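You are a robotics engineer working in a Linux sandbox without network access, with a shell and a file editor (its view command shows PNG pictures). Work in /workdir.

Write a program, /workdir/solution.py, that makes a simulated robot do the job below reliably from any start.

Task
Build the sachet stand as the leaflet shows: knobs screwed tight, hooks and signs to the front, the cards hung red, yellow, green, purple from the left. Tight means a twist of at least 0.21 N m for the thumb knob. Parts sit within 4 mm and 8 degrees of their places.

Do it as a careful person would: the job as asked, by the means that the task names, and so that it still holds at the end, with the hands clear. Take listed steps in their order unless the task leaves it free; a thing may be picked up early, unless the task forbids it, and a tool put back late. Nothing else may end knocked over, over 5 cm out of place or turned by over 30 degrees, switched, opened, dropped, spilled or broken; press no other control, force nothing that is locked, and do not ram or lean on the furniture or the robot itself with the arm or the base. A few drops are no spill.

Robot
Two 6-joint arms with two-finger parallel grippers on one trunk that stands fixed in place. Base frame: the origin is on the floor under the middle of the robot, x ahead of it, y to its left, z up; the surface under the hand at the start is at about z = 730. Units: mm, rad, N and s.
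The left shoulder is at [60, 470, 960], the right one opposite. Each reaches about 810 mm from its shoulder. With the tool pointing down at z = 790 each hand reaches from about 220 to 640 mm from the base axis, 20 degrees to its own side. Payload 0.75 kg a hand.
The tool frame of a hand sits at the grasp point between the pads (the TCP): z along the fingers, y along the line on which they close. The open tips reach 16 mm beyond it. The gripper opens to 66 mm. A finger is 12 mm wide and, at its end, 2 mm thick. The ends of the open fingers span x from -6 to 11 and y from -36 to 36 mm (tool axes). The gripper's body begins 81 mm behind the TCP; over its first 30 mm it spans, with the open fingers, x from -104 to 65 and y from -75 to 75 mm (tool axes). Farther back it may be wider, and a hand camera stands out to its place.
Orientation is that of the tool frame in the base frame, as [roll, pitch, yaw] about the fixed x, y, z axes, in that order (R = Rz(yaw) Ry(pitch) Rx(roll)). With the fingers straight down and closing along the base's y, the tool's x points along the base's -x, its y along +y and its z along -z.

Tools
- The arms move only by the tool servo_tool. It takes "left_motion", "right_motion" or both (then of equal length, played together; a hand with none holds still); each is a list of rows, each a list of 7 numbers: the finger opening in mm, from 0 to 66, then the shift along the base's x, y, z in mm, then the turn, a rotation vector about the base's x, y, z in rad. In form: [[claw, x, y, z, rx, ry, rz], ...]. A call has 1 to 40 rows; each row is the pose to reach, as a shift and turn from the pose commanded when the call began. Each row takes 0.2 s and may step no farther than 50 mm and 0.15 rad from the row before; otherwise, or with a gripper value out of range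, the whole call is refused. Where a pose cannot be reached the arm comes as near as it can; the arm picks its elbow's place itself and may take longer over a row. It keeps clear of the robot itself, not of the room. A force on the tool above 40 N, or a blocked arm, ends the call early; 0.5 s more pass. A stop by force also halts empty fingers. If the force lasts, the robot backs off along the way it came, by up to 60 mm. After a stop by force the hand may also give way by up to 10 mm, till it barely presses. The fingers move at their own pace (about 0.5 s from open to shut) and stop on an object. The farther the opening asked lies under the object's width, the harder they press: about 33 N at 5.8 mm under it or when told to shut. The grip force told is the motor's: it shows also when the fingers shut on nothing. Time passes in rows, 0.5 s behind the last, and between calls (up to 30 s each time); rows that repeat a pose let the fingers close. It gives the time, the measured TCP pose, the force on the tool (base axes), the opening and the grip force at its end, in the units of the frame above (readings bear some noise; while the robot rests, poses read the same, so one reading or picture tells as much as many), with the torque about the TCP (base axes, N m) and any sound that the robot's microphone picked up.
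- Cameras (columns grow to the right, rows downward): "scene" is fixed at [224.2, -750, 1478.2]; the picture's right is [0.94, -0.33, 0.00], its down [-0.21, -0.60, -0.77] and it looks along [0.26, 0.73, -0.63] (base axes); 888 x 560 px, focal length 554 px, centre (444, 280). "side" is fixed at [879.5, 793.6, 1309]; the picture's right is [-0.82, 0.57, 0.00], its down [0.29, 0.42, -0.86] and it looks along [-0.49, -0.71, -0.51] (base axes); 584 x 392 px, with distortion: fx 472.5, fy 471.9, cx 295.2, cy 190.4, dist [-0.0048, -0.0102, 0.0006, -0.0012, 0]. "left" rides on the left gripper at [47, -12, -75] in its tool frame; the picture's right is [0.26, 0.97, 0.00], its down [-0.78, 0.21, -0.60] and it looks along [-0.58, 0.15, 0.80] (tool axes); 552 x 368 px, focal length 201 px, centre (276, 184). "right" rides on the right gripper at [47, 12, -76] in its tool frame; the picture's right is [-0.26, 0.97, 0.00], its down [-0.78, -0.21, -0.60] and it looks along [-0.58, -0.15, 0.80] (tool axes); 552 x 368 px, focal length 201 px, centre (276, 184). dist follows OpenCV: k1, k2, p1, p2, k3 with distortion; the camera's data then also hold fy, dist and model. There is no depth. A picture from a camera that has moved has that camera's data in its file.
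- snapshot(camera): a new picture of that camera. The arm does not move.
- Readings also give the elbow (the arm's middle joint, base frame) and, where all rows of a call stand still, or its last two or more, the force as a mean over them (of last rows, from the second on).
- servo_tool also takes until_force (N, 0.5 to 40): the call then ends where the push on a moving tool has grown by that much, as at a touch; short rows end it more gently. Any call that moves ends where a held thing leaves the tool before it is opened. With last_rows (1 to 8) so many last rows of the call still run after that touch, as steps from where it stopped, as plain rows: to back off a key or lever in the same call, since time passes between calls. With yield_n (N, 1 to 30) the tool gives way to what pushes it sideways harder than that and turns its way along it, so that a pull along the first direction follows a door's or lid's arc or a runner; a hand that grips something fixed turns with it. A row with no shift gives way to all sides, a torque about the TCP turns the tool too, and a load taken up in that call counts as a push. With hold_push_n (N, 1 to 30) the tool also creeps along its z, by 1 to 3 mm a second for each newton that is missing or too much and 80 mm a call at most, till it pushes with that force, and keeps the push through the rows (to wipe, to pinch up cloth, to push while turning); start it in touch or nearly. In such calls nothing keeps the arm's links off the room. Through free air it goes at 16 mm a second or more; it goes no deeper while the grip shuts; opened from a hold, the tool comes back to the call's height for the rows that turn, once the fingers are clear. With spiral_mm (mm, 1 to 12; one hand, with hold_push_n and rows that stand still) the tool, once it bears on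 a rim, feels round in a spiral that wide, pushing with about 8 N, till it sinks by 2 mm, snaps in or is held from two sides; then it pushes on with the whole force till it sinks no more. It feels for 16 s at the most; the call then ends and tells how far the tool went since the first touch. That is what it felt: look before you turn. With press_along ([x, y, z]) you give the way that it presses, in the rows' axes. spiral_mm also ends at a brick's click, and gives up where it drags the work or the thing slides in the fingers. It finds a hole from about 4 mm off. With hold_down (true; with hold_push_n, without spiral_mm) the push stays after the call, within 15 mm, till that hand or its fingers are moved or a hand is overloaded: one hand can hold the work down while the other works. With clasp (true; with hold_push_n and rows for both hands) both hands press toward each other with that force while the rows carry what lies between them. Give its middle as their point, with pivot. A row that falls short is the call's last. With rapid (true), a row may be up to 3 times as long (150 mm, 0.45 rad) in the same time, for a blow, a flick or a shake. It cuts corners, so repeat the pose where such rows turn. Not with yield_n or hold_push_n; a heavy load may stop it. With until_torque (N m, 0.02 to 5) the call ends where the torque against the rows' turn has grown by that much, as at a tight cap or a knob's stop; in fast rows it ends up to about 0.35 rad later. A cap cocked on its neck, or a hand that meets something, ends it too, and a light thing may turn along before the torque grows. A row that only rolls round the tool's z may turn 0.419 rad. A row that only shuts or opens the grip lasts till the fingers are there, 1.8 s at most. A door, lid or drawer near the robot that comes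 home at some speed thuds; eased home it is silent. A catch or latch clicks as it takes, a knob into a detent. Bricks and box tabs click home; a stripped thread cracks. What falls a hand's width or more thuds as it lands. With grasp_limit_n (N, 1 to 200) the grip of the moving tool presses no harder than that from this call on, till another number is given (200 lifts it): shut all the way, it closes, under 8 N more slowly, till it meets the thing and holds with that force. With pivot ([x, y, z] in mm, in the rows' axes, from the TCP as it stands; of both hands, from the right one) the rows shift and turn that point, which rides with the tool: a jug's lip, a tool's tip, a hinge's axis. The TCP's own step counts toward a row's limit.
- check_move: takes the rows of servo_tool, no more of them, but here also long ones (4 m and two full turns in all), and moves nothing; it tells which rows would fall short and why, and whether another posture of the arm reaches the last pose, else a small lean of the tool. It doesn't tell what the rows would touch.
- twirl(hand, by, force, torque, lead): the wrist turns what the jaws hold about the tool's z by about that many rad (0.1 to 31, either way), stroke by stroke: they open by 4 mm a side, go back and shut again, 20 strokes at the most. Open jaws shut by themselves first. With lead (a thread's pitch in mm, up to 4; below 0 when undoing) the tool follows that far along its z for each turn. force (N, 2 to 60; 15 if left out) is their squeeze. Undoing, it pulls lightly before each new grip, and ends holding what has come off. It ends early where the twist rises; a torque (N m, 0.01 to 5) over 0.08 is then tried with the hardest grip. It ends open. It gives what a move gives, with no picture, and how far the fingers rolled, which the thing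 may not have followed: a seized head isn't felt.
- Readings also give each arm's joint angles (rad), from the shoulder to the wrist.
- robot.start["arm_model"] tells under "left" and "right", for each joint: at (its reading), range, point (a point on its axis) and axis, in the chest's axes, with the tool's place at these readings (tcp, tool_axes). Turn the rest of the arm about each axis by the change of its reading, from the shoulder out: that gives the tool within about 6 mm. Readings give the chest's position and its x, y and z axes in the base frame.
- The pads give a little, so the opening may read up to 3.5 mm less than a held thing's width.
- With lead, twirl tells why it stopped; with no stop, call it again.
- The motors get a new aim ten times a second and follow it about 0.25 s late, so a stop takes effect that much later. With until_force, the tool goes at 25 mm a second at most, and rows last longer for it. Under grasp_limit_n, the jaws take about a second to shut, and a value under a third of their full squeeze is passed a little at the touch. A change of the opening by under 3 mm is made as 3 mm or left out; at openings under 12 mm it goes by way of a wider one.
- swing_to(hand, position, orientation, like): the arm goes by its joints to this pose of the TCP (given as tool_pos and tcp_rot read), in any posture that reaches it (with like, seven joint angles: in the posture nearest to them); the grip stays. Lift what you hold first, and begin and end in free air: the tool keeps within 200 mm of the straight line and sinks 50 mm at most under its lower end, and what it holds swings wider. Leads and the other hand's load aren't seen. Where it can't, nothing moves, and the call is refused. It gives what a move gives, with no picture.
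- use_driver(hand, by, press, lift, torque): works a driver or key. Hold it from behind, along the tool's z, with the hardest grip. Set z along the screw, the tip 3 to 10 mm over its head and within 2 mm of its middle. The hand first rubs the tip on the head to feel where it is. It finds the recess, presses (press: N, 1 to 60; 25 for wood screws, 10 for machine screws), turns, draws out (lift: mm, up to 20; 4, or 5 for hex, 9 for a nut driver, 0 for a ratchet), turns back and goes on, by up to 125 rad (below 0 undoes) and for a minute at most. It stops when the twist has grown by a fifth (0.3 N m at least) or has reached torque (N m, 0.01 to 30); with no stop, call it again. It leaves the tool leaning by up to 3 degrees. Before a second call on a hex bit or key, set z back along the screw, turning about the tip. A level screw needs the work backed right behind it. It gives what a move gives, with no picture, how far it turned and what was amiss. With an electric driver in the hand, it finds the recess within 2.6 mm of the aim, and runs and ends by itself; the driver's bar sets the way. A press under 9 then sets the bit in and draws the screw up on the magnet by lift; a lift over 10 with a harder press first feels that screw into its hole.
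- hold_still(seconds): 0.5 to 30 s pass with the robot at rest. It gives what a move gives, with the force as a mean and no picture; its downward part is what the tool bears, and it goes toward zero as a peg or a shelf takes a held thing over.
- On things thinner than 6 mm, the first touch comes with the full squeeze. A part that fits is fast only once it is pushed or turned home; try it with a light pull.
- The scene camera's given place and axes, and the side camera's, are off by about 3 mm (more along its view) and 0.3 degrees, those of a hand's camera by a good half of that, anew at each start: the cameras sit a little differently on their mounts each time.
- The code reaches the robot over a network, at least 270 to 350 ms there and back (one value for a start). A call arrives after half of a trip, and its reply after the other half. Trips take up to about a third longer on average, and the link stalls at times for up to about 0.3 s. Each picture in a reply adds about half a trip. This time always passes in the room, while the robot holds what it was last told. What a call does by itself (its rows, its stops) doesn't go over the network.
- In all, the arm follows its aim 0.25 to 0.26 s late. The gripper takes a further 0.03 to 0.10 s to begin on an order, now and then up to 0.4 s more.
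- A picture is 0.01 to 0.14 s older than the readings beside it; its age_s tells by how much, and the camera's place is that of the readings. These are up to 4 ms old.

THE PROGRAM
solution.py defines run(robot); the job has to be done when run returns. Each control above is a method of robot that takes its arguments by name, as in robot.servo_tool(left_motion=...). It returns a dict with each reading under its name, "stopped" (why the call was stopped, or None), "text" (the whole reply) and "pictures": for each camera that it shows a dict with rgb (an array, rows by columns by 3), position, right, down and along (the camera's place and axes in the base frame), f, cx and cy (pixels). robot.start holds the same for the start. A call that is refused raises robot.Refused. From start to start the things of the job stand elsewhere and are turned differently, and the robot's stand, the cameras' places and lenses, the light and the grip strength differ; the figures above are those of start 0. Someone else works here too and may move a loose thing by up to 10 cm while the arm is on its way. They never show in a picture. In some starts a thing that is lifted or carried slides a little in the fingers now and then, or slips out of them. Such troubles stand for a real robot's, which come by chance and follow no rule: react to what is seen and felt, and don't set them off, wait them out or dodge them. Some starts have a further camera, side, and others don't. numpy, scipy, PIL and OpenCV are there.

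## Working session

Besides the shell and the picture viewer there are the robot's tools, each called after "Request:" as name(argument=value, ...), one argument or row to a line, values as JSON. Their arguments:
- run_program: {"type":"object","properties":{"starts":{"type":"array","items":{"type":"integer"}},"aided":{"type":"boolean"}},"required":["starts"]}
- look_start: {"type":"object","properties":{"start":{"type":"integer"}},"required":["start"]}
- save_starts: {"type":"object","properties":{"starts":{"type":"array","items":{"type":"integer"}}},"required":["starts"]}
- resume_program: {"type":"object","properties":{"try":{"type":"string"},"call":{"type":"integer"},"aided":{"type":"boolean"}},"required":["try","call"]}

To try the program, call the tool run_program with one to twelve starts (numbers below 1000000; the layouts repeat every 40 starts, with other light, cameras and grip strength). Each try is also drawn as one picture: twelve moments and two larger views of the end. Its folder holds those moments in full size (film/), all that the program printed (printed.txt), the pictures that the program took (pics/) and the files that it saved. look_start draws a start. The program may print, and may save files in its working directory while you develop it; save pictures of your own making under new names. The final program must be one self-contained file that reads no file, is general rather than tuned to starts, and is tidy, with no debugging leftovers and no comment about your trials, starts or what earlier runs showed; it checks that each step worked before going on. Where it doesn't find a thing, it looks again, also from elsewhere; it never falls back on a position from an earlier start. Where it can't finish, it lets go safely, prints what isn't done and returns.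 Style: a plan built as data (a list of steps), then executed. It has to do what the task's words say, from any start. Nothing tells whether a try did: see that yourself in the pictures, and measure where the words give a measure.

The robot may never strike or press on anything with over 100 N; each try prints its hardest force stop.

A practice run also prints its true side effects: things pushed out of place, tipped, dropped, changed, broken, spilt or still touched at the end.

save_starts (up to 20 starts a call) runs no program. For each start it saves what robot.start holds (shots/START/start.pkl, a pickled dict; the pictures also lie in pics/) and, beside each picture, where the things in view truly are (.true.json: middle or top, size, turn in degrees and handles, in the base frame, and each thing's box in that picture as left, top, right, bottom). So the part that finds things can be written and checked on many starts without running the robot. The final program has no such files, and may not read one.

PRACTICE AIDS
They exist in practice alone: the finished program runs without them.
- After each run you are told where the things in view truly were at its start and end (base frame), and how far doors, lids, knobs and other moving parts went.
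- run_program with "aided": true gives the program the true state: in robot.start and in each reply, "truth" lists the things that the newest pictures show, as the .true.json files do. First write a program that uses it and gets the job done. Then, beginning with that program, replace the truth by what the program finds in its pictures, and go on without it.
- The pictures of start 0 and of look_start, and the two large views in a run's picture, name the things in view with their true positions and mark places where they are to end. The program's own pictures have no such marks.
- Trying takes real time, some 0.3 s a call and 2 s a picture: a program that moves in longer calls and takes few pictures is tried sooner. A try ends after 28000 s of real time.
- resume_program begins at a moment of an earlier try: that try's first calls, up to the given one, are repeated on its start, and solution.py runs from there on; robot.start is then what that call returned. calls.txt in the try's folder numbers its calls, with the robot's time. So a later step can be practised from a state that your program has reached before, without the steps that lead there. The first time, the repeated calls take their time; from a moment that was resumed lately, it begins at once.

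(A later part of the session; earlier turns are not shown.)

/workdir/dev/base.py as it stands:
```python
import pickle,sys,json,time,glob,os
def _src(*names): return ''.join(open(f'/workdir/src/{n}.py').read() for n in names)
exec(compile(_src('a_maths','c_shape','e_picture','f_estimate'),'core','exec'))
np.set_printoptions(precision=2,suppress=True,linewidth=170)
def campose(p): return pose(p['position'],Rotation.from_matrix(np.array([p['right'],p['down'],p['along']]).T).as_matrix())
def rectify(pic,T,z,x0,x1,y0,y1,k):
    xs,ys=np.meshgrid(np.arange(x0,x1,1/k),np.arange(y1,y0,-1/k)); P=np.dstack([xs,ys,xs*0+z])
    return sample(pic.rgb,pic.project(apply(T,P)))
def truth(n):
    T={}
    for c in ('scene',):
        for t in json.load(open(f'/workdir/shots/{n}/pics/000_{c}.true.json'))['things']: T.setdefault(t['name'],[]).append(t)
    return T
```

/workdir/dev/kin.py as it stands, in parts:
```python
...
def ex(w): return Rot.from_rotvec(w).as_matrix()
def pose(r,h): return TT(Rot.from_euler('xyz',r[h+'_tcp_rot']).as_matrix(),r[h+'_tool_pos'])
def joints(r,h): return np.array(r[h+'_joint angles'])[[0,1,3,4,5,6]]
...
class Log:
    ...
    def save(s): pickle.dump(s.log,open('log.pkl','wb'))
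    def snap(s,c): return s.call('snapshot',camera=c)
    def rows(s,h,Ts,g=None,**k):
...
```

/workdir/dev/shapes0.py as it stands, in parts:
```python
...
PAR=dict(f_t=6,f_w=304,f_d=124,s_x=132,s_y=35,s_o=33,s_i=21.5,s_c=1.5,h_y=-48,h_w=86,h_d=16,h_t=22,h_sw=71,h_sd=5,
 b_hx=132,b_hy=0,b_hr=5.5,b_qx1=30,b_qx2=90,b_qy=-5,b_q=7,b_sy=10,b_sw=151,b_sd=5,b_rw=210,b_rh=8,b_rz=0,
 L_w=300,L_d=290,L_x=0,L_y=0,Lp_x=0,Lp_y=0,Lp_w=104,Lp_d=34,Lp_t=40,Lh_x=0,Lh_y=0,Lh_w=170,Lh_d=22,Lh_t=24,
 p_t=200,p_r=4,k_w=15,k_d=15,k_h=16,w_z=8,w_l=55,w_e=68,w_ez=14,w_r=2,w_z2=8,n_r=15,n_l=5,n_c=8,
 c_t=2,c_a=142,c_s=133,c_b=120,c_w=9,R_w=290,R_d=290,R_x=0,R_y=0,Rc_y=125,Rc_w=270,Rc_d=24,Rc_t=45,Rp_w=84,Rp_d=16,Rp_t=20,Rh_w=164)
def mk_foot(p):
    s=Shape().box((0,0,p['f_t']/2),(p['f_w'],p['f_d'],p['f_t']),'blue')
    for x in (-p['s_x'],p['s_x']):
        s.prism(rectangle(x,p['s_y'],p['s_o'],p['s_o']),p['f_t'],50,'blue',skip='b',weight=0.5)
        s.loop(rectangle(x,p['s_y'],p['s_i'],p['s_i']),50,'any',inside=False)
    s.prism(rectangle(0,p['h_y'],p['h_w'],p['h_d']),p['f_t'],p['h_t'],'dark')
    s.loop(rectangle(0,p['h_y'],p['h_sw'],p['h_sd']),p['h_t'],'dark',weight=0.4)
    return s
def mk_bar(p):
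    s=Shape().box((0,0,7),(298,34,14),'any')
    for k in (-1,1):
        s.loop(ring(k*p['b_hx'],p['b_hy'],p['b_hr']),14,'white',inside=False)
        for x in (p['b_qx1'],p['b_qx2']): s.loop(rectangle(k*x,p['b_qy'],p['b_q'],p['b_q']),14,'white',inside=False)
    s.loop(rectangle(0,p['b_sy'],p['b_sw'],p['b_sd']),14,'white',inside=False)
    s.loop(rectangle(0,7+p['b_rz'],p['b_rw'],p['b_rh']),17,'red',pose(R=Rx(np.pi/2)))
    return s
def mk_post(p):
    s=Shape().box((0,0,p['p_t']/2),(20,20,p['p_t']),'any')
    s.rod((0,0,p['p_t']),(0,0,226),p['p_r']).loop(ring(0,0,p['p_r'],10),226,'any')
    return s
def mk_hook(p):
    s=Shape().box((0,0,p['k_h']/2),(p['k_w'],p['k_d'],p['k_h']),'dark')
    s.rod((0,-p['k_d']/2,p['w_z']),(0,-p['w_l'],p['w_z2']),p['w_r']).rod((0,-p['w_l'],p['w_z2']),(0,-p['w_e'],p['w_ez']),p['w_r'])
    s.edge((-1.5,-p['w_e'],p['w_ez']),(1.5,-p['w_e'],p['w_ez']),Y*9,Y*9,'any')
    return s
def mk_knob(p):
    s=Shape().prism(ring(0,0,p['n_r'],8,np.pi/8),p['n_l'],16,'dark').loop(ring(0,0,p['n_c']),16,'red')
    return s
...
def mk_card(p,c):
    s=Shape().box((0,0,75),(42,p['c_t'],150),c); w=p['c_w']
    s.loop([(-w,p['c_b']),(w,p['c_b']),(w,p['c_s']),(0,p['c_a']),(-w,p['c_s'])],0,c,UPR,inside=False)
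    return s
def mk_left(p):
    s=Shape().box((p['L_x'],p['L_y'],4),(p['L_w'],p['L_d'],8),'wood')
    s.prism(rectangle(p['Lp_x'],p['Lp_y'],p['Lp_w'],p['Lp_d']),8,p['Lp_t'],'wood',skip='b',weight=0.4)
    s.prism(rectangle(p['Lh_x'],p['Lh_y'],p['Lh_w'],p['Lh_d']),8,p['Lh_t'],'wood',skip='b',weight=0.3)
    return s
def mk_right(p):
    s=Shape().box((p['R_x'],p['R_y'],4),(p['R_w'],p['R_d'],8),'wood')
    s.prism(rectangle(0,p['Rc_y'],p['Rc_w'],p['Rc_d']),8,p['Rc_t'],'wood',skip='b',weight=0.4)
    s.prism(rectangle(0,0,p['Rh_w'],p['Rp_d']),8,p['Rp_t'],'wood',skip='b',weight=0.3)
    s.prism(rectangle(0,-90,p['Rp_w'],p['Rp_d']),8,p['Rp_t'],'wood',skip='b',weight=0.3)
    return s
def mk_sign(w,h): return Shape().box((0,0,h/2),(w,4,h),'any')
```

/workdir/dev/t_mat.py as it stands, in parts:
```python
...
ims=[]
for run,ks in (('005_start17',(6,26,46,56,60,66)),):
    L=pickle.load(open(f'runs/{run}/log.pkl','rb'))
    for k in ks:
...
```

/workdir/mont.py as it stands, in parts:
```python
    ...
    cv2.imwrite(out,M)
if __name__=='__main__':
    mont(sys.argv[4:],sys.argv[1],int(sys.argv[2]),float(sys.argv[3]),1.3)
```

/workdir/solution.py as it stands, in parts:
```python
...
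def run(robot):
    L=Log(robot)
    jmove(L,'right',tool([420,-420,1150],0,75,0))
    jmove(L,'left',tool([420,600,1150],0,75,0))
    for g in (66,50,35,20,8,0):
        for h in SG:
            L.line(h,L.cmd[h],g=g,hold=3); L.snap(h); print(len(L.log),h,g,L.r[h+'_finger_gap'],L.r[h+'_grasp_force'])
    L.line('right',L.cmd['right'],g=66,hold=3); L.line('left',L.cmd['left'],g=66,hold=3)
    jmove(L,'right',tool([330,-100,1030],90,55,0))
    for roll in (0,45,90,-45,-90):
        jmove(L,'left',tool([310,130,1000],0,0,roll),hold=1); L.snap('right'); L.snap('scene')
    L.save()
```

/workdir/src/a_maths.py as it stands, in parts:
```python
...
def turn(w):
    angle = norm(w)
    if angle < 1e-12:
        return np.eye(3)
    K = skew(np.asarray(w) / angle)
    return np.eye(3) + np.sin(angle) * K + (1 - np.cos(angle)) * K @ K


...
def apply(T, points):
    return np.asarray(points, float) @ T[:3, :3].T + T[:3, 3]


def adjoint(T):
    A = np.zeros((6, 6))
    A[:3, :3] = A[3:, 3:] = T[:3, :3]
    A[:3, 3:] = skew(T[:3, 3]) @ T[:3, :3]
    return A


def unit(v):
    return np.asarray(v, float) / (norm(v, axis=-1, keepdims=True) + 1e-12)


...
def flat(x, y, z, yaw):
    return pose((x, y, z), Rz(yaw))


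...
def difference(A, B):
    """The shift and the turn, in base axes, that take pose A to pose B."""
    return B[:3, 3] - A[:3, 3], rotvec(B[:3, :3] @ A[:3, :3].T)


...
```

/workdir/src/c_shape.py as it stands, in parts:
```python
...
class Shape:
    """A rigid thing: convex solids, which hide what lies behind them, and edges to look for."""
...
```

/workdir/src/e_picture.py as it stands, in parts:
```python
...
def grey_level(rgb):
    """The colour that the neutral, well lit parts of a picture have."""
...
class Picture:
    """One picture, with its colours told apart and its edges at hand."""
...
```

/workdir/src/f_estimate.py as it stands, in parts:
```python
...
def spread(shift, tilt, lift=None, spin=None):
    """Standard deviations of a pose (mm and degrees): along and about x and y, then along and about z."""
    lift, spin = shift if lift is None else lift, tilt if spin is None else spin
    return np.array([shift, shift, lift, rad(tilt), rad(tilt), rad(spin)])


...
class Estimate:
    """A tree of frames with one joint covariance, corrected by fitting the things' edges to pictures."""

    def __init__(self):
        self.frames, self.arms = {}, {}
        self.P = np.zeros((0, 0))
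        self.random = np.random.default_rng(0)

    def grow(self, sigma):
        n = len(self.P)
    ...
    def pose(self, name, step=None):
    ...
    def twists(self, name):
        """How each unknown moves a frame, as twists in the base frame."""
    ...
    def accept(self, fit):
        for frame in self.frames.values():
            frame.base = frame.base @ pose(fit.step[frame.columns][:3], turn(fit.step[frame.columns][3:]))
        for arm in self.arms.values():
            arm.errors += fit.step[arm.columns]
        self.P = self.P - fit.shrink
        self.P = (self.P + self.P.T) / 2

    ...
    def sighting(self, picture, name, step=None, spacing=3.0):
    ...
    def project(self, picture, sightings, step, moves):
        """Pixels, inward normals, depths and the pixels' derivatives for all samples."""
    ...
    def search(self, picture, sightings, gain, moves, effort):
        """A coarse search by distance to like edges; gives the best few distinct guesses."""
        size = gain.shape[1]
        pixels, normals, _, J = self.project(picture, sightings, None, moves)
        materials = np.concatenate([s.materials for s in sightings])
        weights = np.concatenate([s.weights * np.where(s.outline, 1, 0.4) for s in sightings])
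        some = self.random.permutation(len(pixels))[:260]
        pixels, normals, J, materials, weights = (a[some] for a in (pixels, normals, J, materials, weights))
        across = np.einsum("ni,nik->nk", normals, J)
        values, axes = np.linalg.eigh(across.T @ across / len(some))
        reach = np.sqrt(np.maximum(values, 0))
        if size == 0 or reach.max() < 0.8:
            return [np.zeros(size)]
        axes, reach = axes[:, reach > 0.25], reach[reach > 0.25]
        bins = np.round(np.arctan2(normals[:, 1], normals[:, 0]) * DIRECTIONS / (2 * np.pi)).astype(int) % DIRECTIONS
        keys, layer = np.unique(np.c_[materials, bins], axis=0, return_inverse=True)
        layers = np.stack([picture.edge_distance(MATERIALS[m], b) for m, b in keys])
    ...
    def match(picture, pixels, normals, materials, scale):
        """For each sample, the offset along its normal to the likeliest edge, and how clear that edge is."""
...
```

View /workdir/v/a.png

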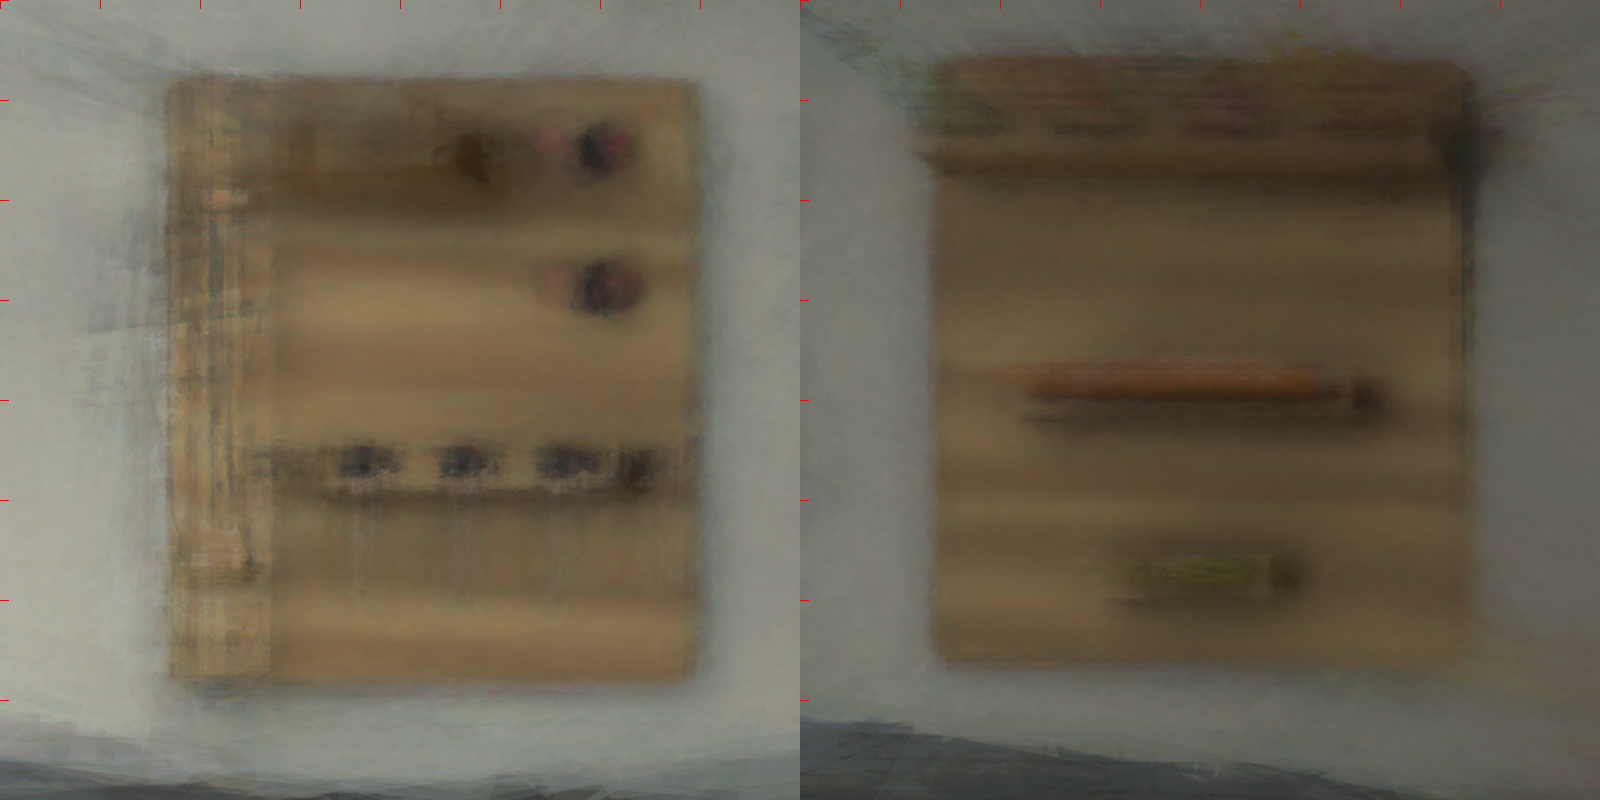

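```bash
cd /workdir; cat >> dev/base.py <<'E'
def overlay(E,pic,names,step=None,k=2,gain=1.3):
    im=np.clip(255*(pic.rgb[:,:,::-1]/255.)**(1/gain),0,255).astype('uint8'); im=cv2.resize(im,None,fx=k,fy=k,interpolation=cv2.INTER_CUBIC)
    eye=inv(E.pose(pic.name,step))
    for n in names:
        s=E.sighting(pic,n,step)
        for (u,v),o in zip(pic.project(apply(eye@E.pose(n,step),s.points)),s.outline):
            cv2.circle(im,(int(round(((u+.5)*k-.5)*16)),int(round(((v+.5)*k-.5)*16))),int(8*min(k,1.6)),(0,255,0) if o else (0,255,255),-1,cv2.LINE_AA,4)
    return im
def grid(ims,cols,out):
    h=max(i.shape[0] for i in ims); w=max(i.shape[1] for i in ims); M=np.zeros((-(-len(ims)//cols)*h,cols*w,3),np.uint8)
    for k,i in enumerate(ims): M[k//cols*h:k//cols*h+i.shape[0],k%cols*w:k%cols*w+i.shape[1]]=i
    cv2.imwrite(out,M)
def label(im,t): cv2.putText(im,t,(3,14),0,0.5,(0,255,255),1); return im
FING=[[(x,y,z) for x,y,z in [(-3,0,16),(10,0,16),(-3,3,16),(10,3,16),(-24,4,-56),(-24,22,-56),(19,4,-40),(20,20,-40),(21,24,-62),(21,4,-62)]],
 [(x,y,z) for x,z in [(18,-40),(27,-46),(31,-52),(31.5,-57),(28,-61),(20,-62)] for y in (4,23)],
 [(x,y,z) for x in (-22,21.5) for y in (4,25) for z in (-58,-78)]]
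def fingermask(pic,mount,gap):
    for s in (-1,1):
        for hull in FING:
            P=(np.array(hull,float)+[0,gap/2,0])*[1,s,1]
            px=pic.project(apply(inv(mount),P)); cv2.fillConvexPoly(pic.blocked,cv2.convexHull(np.clip(px,-9e3,9e3).astype(np.int32)),1)
    pic.blocked=cv2.dilate(pic.blocked,np.ones((7,7),np.uint8))
def rpose(r,h): return pose(r[h+'_tool_pos'],Rotation.from_euler('xyz',r[h+'_tcp_rot']).as_matrix())
E
cat > dev/cal1.py <<'E'
exec(open('/workdir/dev/base.py').read()); exec(open('/workdir/dev/shapes0.py').read())
PAR.update(L_w=266,L_d=302,L_x=16,L_y=-109,Lh_x=43,Lh_y=-155,R_w=266,R_d=296,R_y=18)
if os.path.exists('dev/par.json'): PAR.update(json.load(open('dev/par.json')))
def shapes(p):
    S=dict(foot=mk_foot(p),left=mk_left(p),right=mk_right(p),bar=mk_bar(p),post=mk_post(p),hook=mk_hook(p),knob=mk_knob(p),plate=mk_sign(70,52),header=mk_sign(150,62))
    for c in ('green','red','purple','yellow'): S[c]=mk_card(p,c)
    return S
def world(t,p):
    E=Estimate(); S=shapes(p)
    def add(n,par,T,sig,kind): E.put(n,par,T,sig,S[kind]); E.frames[n].kind=kind
    f=t['sachet stand foot'][0]; add('foot',None,flat(*f['centre'][:2],730,rad(f['yaw'])),spread(.5,0.001,0.001,.4),'foot')
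    m=np.mean([q['centre'] for q in t['square post']],0); add('L',None,flat(m[0],m[1],730,rad(t['square post'][0]['yaw'])),spread(.5,0.001,0.001,.4),'left')
    q=t['spice header'][0]; add('R',None,flat(*q['centre'][:2],730,rad(q['yaw'])),spread(.5,0.001,0.001,.4),'right')
    for i,x in enumerate((-35,35)): add(f'post{i}','L',pose((x,0,8)),spread(.3,.3,.01),'post')
    for i in range(4): add(f'hook{i}','L',pose((-29+48*i,-155,p['Lh_t']),Rx(rad(3))),spread(.7,.5,.3,1),'hook')
    for i,q in enumerate(t['thumb knob']): add(f'knob{i}','L',inv(E.pose('L'))@flat(*q['centre'][:2],738,rad(q['yaw'])),spread(.7,.01,.01,3),'knob')
    q=t['cross bar'][0]; add('bar','L',inv(E.pose('L'))@flat(*q['centre'][:2],q['centre'][2]-7,rad(q['yaw'])),spread(.7,.1,.3,.5),'bar')
    add('plate','R',pose((0,-90,8)),spread(.4,.5,.01),'plate'); add('header','R',pose((0,0,8)),spread(.4,.5,.01),'header')
    for c,x in zip(('green','red','purple','yellow'),(-96,-32,32,96)): add(c,'R',pose((x,125,8)),spread(.7,.5,.01),c)
    return E
def fitall(run,n,stop=999,after=None):
    L=pickle.load(open(f'runs/{run}/log.pkl','rb')); out=[]
    grey={c:grey_level(d['rgb']) for c,d in L[0][2]['pictures'].items()}
    for k,(name,a,r) in enumerate(L):
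        if name!='snapshot' or a['camera']=='scene': continue
        t={}
        for q in r['truth']: t.setdefault(q['name'],[]).append(q)
        t={**truth(n),**{a_:b for a_,b in t.items() if len(b)==len(truth(n)[a_])}}
        if after and k>after[0]: t.update(after[1])
        E=world(t,PAR); h=a['camera']; d=r['pictures'][h]; pic=Picture('cam',d,grey[h]); H=rpose(a['state'],h); M=inv(H)@campose(d)
        fingermask(pic,M,a['state'][h+'_finger_gap'])
        E.put('hand',None,H,spread(7,3)); E.put('cam','hand',M,spread(.01,.01))
        names=[x for x,f in E.frames.items() if f.shape]
        t0=time.time(); F=E.fit(pic,names,2); dt=time.time()-t0
        E.accept(F); dp,dw=difference(H,E.pose('hand'))
        print(k,h,'%.2f'%F.share,sum(F.counts.values()),dp.round(1),deg(dw).round(1),'%.2fs'%dt)
        out.append((k,E,pic,names,F,a))
    return out
if __name__=='__main__':
    mv=lambda c,y:dict(centre=c,yaw=y)
    out=fitall('005_start17',17,after=(33,{'square post':[mv([578,330,851],-94),mv([573,260,851],-94)],'thumb knob':[mv([573,195,746],-94),mv([504,200,746],-94)],'cross bar':[mv([470,391,753],-3)]}))
    pickle.dump([(k,E,names,F) for k,E,pic,names,F,a in out],open('dev/fit17.pkl','wb'))
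    grid([label(overlay(E,pic,names,k=1.5),str(k)) for k,E,pic,names,F,a in out if k in map(int,sys.argv[1:])],2,'v/a.png')
E
python3 dev/cal1.py 6 14 24 44 58 66
```

```text
2 right 0.81 472 [ 2.1 -5.2  2.9] [-4.3 -0.3 -0.8] 0.26s
4 left 0.85 1290 [-1.2 -0.6  3.1] [ 1.  -1.1 -1.9] 0.30s
6 left 0.71 1489 [-2.7  1.1  5.9] [-0.  -0.5 -2.8] 0.51s
8 left 0.75 1158 [-1.  -0.3  2.6] [ 0.6 -0.9 -2.5] 0.36s
10 left 0.61 1123 [-2.3  0.1  3.7] [ 0.8 -0.5 -2.3] 0.48s
12 left 0.66 1105 [-7.1  2.9  1.4] [ 1.2 -1.1 -1.8] 0.41s
14 left 0.58 956 [-0.8 -1.4  4.2] [ 0.8 -0.9 -2.2] 0.26s
16 left 0.75 1241 [-5.8 -1.8  4.1] [ 0.7 -0.1 -2.9] 0.29s
18 left 0.78 859 [-0.7 -1.1  3.3] [ 0.4 -0.1 -1.9] 0.39s
20 left 0.77 852 [ 1.  -0.2  5.8] [ 2.4  0.3 -2.4] 0.36s
22 left 0.76 1003 [-0.   0.9  6.2] [ 1.5  0.5 -2.6] 0.38s
24 left 0.74 891 [-0.6 -1.   0.8] [ 2.4  0.4 -2. ] 0.36s
26 left 0.75 938 [-1.2 -4.   5.1] [-1.4 -1.3 -3.6] 0.36s
28 left 0.75 1320 [-0.9  1.2  2.7] [ 1.1 -0.8 -2.3] 0.53s
30 left 0.66 1466 [-1.2  0.7  3.1] [ 0.6 -0.8 -2.6] 0.40s
32 left 0.57 928 [-6.2 -4.1  0.8] [ 1.5 -0.6 -2.6] 0.43s
34 left 0.65 1351 [-2.6 -5.4  3.5] [ 1.2 -0.  -1.5] 0.36s
36 left 0.78 406 [-10.3  -4.6   2.9] [ 1.7 -1.7 -1.8] 0.15s
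38 left 0.73 558 [-6.7  1.3  6.8] [ 1.2 -1.6 -1.7] 0.19s
40 left 0.73 662 [ 1.1 -1.7  6.3] [ 1.7 -0.4 -1.1] 0.23s
42 left 0.77 1246 [ 1.6 -3.5  4.3] [ 1.2 -0.7 -1.3] 0.30s
44 left 0.66 932 [-1.5 -1.9  4.2] [ 0.9 -0.7 -1.8] 0.30s
46 left 0.60 773 [-4.2 -3.9  0.6] [ 1.1 -2.1 -1.8] 0.43s
48 left 0.68 790 [-3.  -2.4  0.6] [ 0.9 -1.9 -2.2] 0.40s
50 left 0.77 898 [ 2.5 -0.7  5.8] [ 1.  -0.5 -1.2] 0.25s
52 right 0.70 558 [ 0.3 -0.6 -4. ] [-3.4 -2.1 -1. ] 0.29s
54 right 0.63 656 [-9.1  7.7 -1.6] [-3.5 -0.3 -0.2] 0.33s
56 right 0.69 1011 [-4.7  3.2 -7.2] [-1.2  0.7  1.8] 0.33s
58 right 0.84 737 [ 2.8 -2.9  6.1] [-3.9  0.4 -0.7] 0.30s
60 right 0.77 1012 [5.2 2.1 8.1] [-1.3 -1.   1.3] 0.35s
62 right 0.65 1072 [ 1.  -5.   1.6] [-3.3 -0.2  0.5] 0.48s
64 right 0.88 499 [-0.  -1.9  3.3] [-3.8 -0.5 -0.3] 0.28s
66 right 0.71 589 [6.1 3.6 4.5] [-1.5 -0.6 -0.1] 0.35s
68 right 0.86 449 [ 4.3 10.6  5.3] [-0.2 -2.8  0.8] 0.29s
70 right 0.65 582 [ 1.3 -3.8 -0.5] [-4.1  1.6 -2.4] 0.33s
72 right 0.64 775 [ 0.8 -2.2 -2.8] [-3.6  1.4 -1.6] 0.38s
74 right 0.83 482 [ 1.7 -4.5  3.1] [-4.4 -0.3 -1. ] 0.21score:294: RuntimeWarning: overflow encountered in multiply
```

View /workdir/v/a.png

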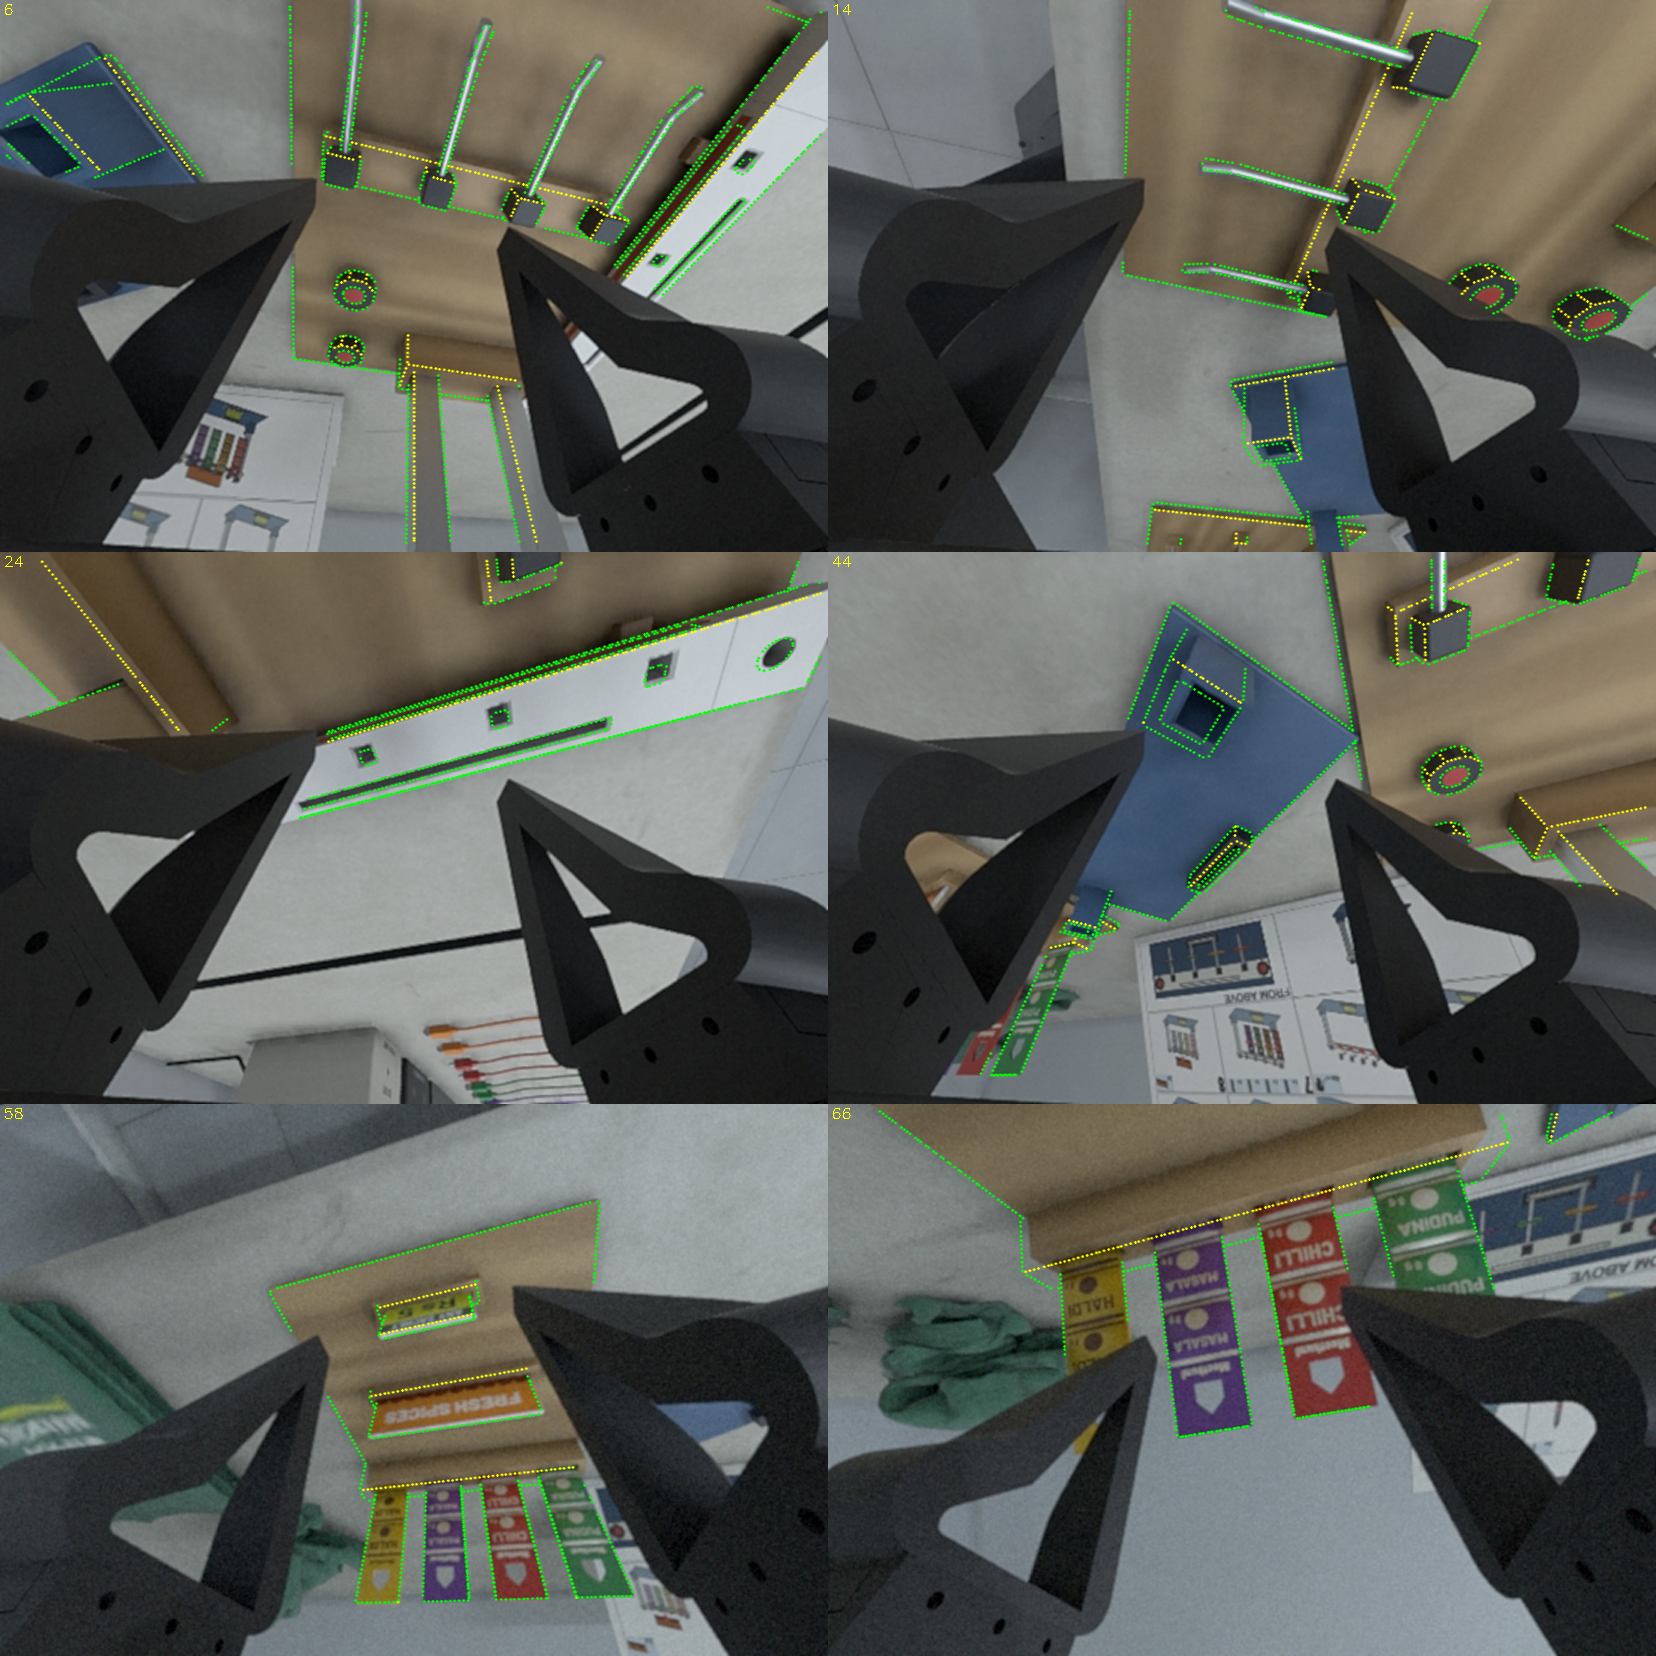

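```bash
cd /workdir; python3 - <<'E'
import re
s=open('dev/shapes0.py').read()
s=s.replace("s=Shape().box((0,0,75),(42,p['c_t'],150),c); w=p['c_w']","s=Shape().box((0,0,75),(42,p['c_t'],150),c); w=p['c_w']; s.solids=Shape().box((0,0,75),(42,.4,150),None).solids")
open('dev/shapes0.py','w').write(s)
E
cat > dev/cal2.py <<'E'
__name__='x'; exec(open('/workdir/dev/cal1.py').read())
import copy
mv=lambda c,y:dict(centre=c,yaw=y)
if not os.path.exists('dev/par.json'): PAR.update(s_x=130,s_y=33,Lp_t=36,Rc_t=40,Rc_w=256,Lh_w=180,Lh_t=22,b_q=9,b_sy=9,b_sd=4.5,h_t=20)
out=fitall('005_start17',17,after=(33,{'square post':[mv([578,330,851],-94),mv([573,260,851],-94)],'thumb knob':[mv([573,195,746],-94),mv([504,200,746],-94)],'cross bar':[mv([470,391,753],-3)]}))
out=[o for o in out if o[0] not in (32,34)]
keys=[k for k in PAR if k not in ('f_w','f_d')]; P0=dict(PAR)
t=truth(17); W=[world(t,PAR),world({**t,'square post':[mv([578,330,851],-94),mv([573,260,851],-94)],'thumb knob':[mv([573,195,746],-94),mv([504,200,746],-94)],'cross bar':[mv([470,391,753],-3)]},PAR)]
no=len(W[0].P); npar=len(keys); N=npar+2*no+6*len(out)
prior=np.r_[np.full(npar,1/3.**2),1/np.diag(W[0].P),1/np.diag(W[1].P),np.tile(1/spread(10,4)**2,len(out))]
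for i in (0,1):
    for n in W[0].frames:
        if n.startswith('hook'): prior[npar+i*no+W[0].frames[n].columns.start+2]=1/.05**2
x=np.zeros(N); base=[{n:f.base.copy() for n,f in w.frames.items()} for w in W]
cams=[o[1].pose('cam') for o in out]
for it,scale in enumerate((3,3,2.5,2.5,2,2,1.5,1.5,1.2,1,1,1)):
    p=dict(PAR); p.update({k:P0[k]+x[i] for i,k in enumerate(keys)}); S=shapes(p); D={k:{} for k in S}
    for i,k in enumerate(keys):
        S2=shapes({**p,k:p[k]+1e-4})
        for kind in S:
            a,b=S[kind].samples,S2[kind].samples
            if a.shape==b.shape and np.abs(a-b).max()>0: D[kind][i]=(b-a)/1e-4
    H=np.diag(prior); g=-prior*x; sh=[]
    for j,(k,E,pic,names,F,a) in enumerate(out):
        w=int(k>33); cols=np.r_[npar+w*no+np.arange(no),npar+2*no+6*j+np.arange(6)]; st=x[cols]
        for n in names:
            f=E.frames[n]; f.shape=S[f.kind]; d=st[f.columns].copy()
            if n.startswith('hook'): d[2]+=p['Lh_t']-P0['Lh_t']
            f.base=base[w][n]@pose(d[:3],turn(d[3:]))
        E.frames['hand'].base=cams[j]@pose(st[-6:-3],turn(st[-3:])); E.frames['cam'].base=np.eye(4)
        back=adjoint(inv(E.pose('cam'))); own=E.twists('cam')
        for n in names:
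            s=E.sighting(pic,n)
            if len(s.points)<3: continue
            px,nr,dep,J=E.project(pic,[s],None,{n:(back@(E.twists(n)-own))[:,:no+6]})
            off,cl=E.match(pic,px,nr,s.materials,scale); Jf=np.zeros((len(px),N)); Jf[:,cols]=np.einsum('ni,nik->nk',nr,J)
            A=S[E.frames[n].kind].samples; idx=np.array([np.argmin(norm(A[:,:3]-q,axis=1)+1e3*(A[:,15]!=e)) for q,e in zip(s.points,s.edges)])
            T=inv(E.pose('cam'))@E.pose(n); bul=unit(s.points-A[idx,:3])*np.sign(A[idx,13:14])
            for i,d in D[E.frames[n].kind].items():
                Jf[:,i]=((pic.project(apply(T,s.points+0.01*(d[idx,:3]+bul*d[idx,13:14])))-px)*nr).sum(1)*100
            if n.startswith('hook'): Jf[:,keys.index('Lh_t')]=Jf[:,cols[E.frames[n].columns.start+2]]
            good=cl/(1+(off/scale)**2)**2; e=np.unique(s.edges,return_inverse=True)[1]
            wt=good/(.25+.05*np.bincount(e,good)[e]); H+=(Jf*wt[:,None]).T@Jf; g+=Jf.T@(wt*off); sh+=list((abs(off)<1)*(cl>.3))
    x+=np.linalg.solve(H,g)*(1.5 if it<9 else 1); print(it,np.mean(sh))
sd=np.sqrt(np.diag(np.linalg.inv(H)))
print('  '.join(f'{k}={P0[k]+x[i]:.2f}({sd[i]:.2f})' for i,k in enumerate(keys)))
for n in names: print(n,(base[0][n][:3,3]+base[0][n][:3,:3]@x[npar:][W[0].frames[n].columns][:3]).round(1),deg(x[npar:][W[0].frames[n].columns][3:]).round(1),end='; ')
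json.dump({**P0,**{k:P0[k]+x[i] for i,k in enumerate(keys)}},open('dev/par.json','w'))
grid([label(overlay(E,pic,names,k=1.5),str(k)) for k,E,pic,names,F,a in out if k in map(int,sys.argv[1:])],2,'v/a.png')
E
python3 dev/cal2.py >/dev/null 2>&1; python3 dev/cal2.py 12 24 44 56 60 68 2>&1 | tail -n 5
```

```text
9 0.7971788508058182
10 0.798086606243706
11 0.7990111170598053
f_t=6.68(0.07)  s_x=135.24(0.07)  s_y=30.17(0.06)  s_o=30.84(0.05)  s_i=19.97(0.09)  s_c=1.50(3.00)  h_y=-46.64(0.09)  h_w=89.74(0.23)  h_d=17.35(0.15)  h_t=18.65(0.09)  h_sw=71.09(0.37)  h_sd=17.57(0.20)  b_hx=134.09(0.07)  b_hy=0.16(0.07)  b_hr=4.63(0.04)  b_qx1=31.07(0.07)  b_qx2=92.80(0.07)  b_qy=-7.15(0.06)  b_q=8.23(0.06)  b_sy=9.87(0.06)  b_sw=150.35(0.25)  b_sd=4.38(0.10)  b_rw=219.95(0.29)  b_rh=6.03(0.14)  b_rz=0.15(0.08)  L_w=259.96(0.15)  L_d=300.01(0.20)  L_x=15.14(0.14)  L_y=-110.23(0.17)  Lp_x=-0.32(0.14)  Lp_y=-5.94(0.20)  Lp_w=108.65(0.13)  Lp_d=25.54(0.13)  Lp_t=42.75(0.11)  Lh_x=44.13(0.15)  Lh_y=-155.41(0.16)  Lh_w=173.81(0.17)  Lh_d=25.75(0.06)  Lh_t=22.57(0.09)  p_t=199.88(0.17)  p_r=1.41(0.09)  k_w=13.87(0.04)  k_d=14.07(0.04)  k_h=17.66(0.08)  w_z=9.72(0.11)  w_l=53.54(0.32)  w_e=68.29(0.07)  w_ez=15.14(0.21)  w_r=0.68(0.01)  w_z2=9.65(0.18)  n_r=14.81(0.04)  n_l=4.51(0.09)  n_c=7.12(0.04)  c_t=1.46(0.10)  c_a=140.59(0.17)  c_s=132.32(0.19)  c_b=122.21(0.08)  c_w=8.02(0.06)  R_w=259.99(0.17)  R_d=300.50(0.23)  R_x=0.03(0.08)  R_y=19.69(0.13)  Rc_y=125.01(0.18)  Rc_w=252.83(0.22)  Rc_d=26.51(0.15)  Rc_t=37.64(0.12)  Rp_w=88.39(0.17)  Rp_d=22.24(0.14)  Rp_t=21.60(0.13)  Rh_w=168.58(0.25)
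foot [487.7  -6.1 730. ] [-0.  0. -0.]; L [537.8 329.9 730. ] [-0.  -0.   0.3]; R [ 439.9 -315.8  730. ] [-0.   0.   0.5]; post0 [-35.    0.1   8. ] [ 0.  -0.3 -0.1]; post1 [35.2  0.2  8. ] [-0.2 -0.1  0.3]; hook0 [ -30.4 -155.4   22.4] [-0.4 -0.5 -0.5]; hook1 [  18.1 -155.2   22.4] [-0.  -1.  -0.2]; hook2 [  66.2 -155.3   22.4] [-0.6 -0.6 -0.2]; hook3 [ 114.3 -155.2   22.4] [-0.7 -0.5 -0.1]; knob0 [100.1   6.    8. ] [  0.    0.  -11.6]; knob1 [100.3 -64.4   8. ] [  0.    0.  -21.3]; bar [ -88.4 -110.5   16. ] [0.1 0.  0. ]; plate [ -0.1 -90.1   8. ] [ 0.1 -0.1  0. ]; header [-0.1  0.2  8. ] [-0.3 -0.1 -0.2]; green [-96.1 124.9   8. ] [-0.1 -0.1 -0.1]; red [-32.4 125.2   8. ] [-0.  -0.2 -0.4]; purple [ 32.2 125.3   8. ] [-0.1 -0.1 -0.2]; yellow [ 96.4 125.6   8. ] [-0.2  0.1  0.1]; 
```

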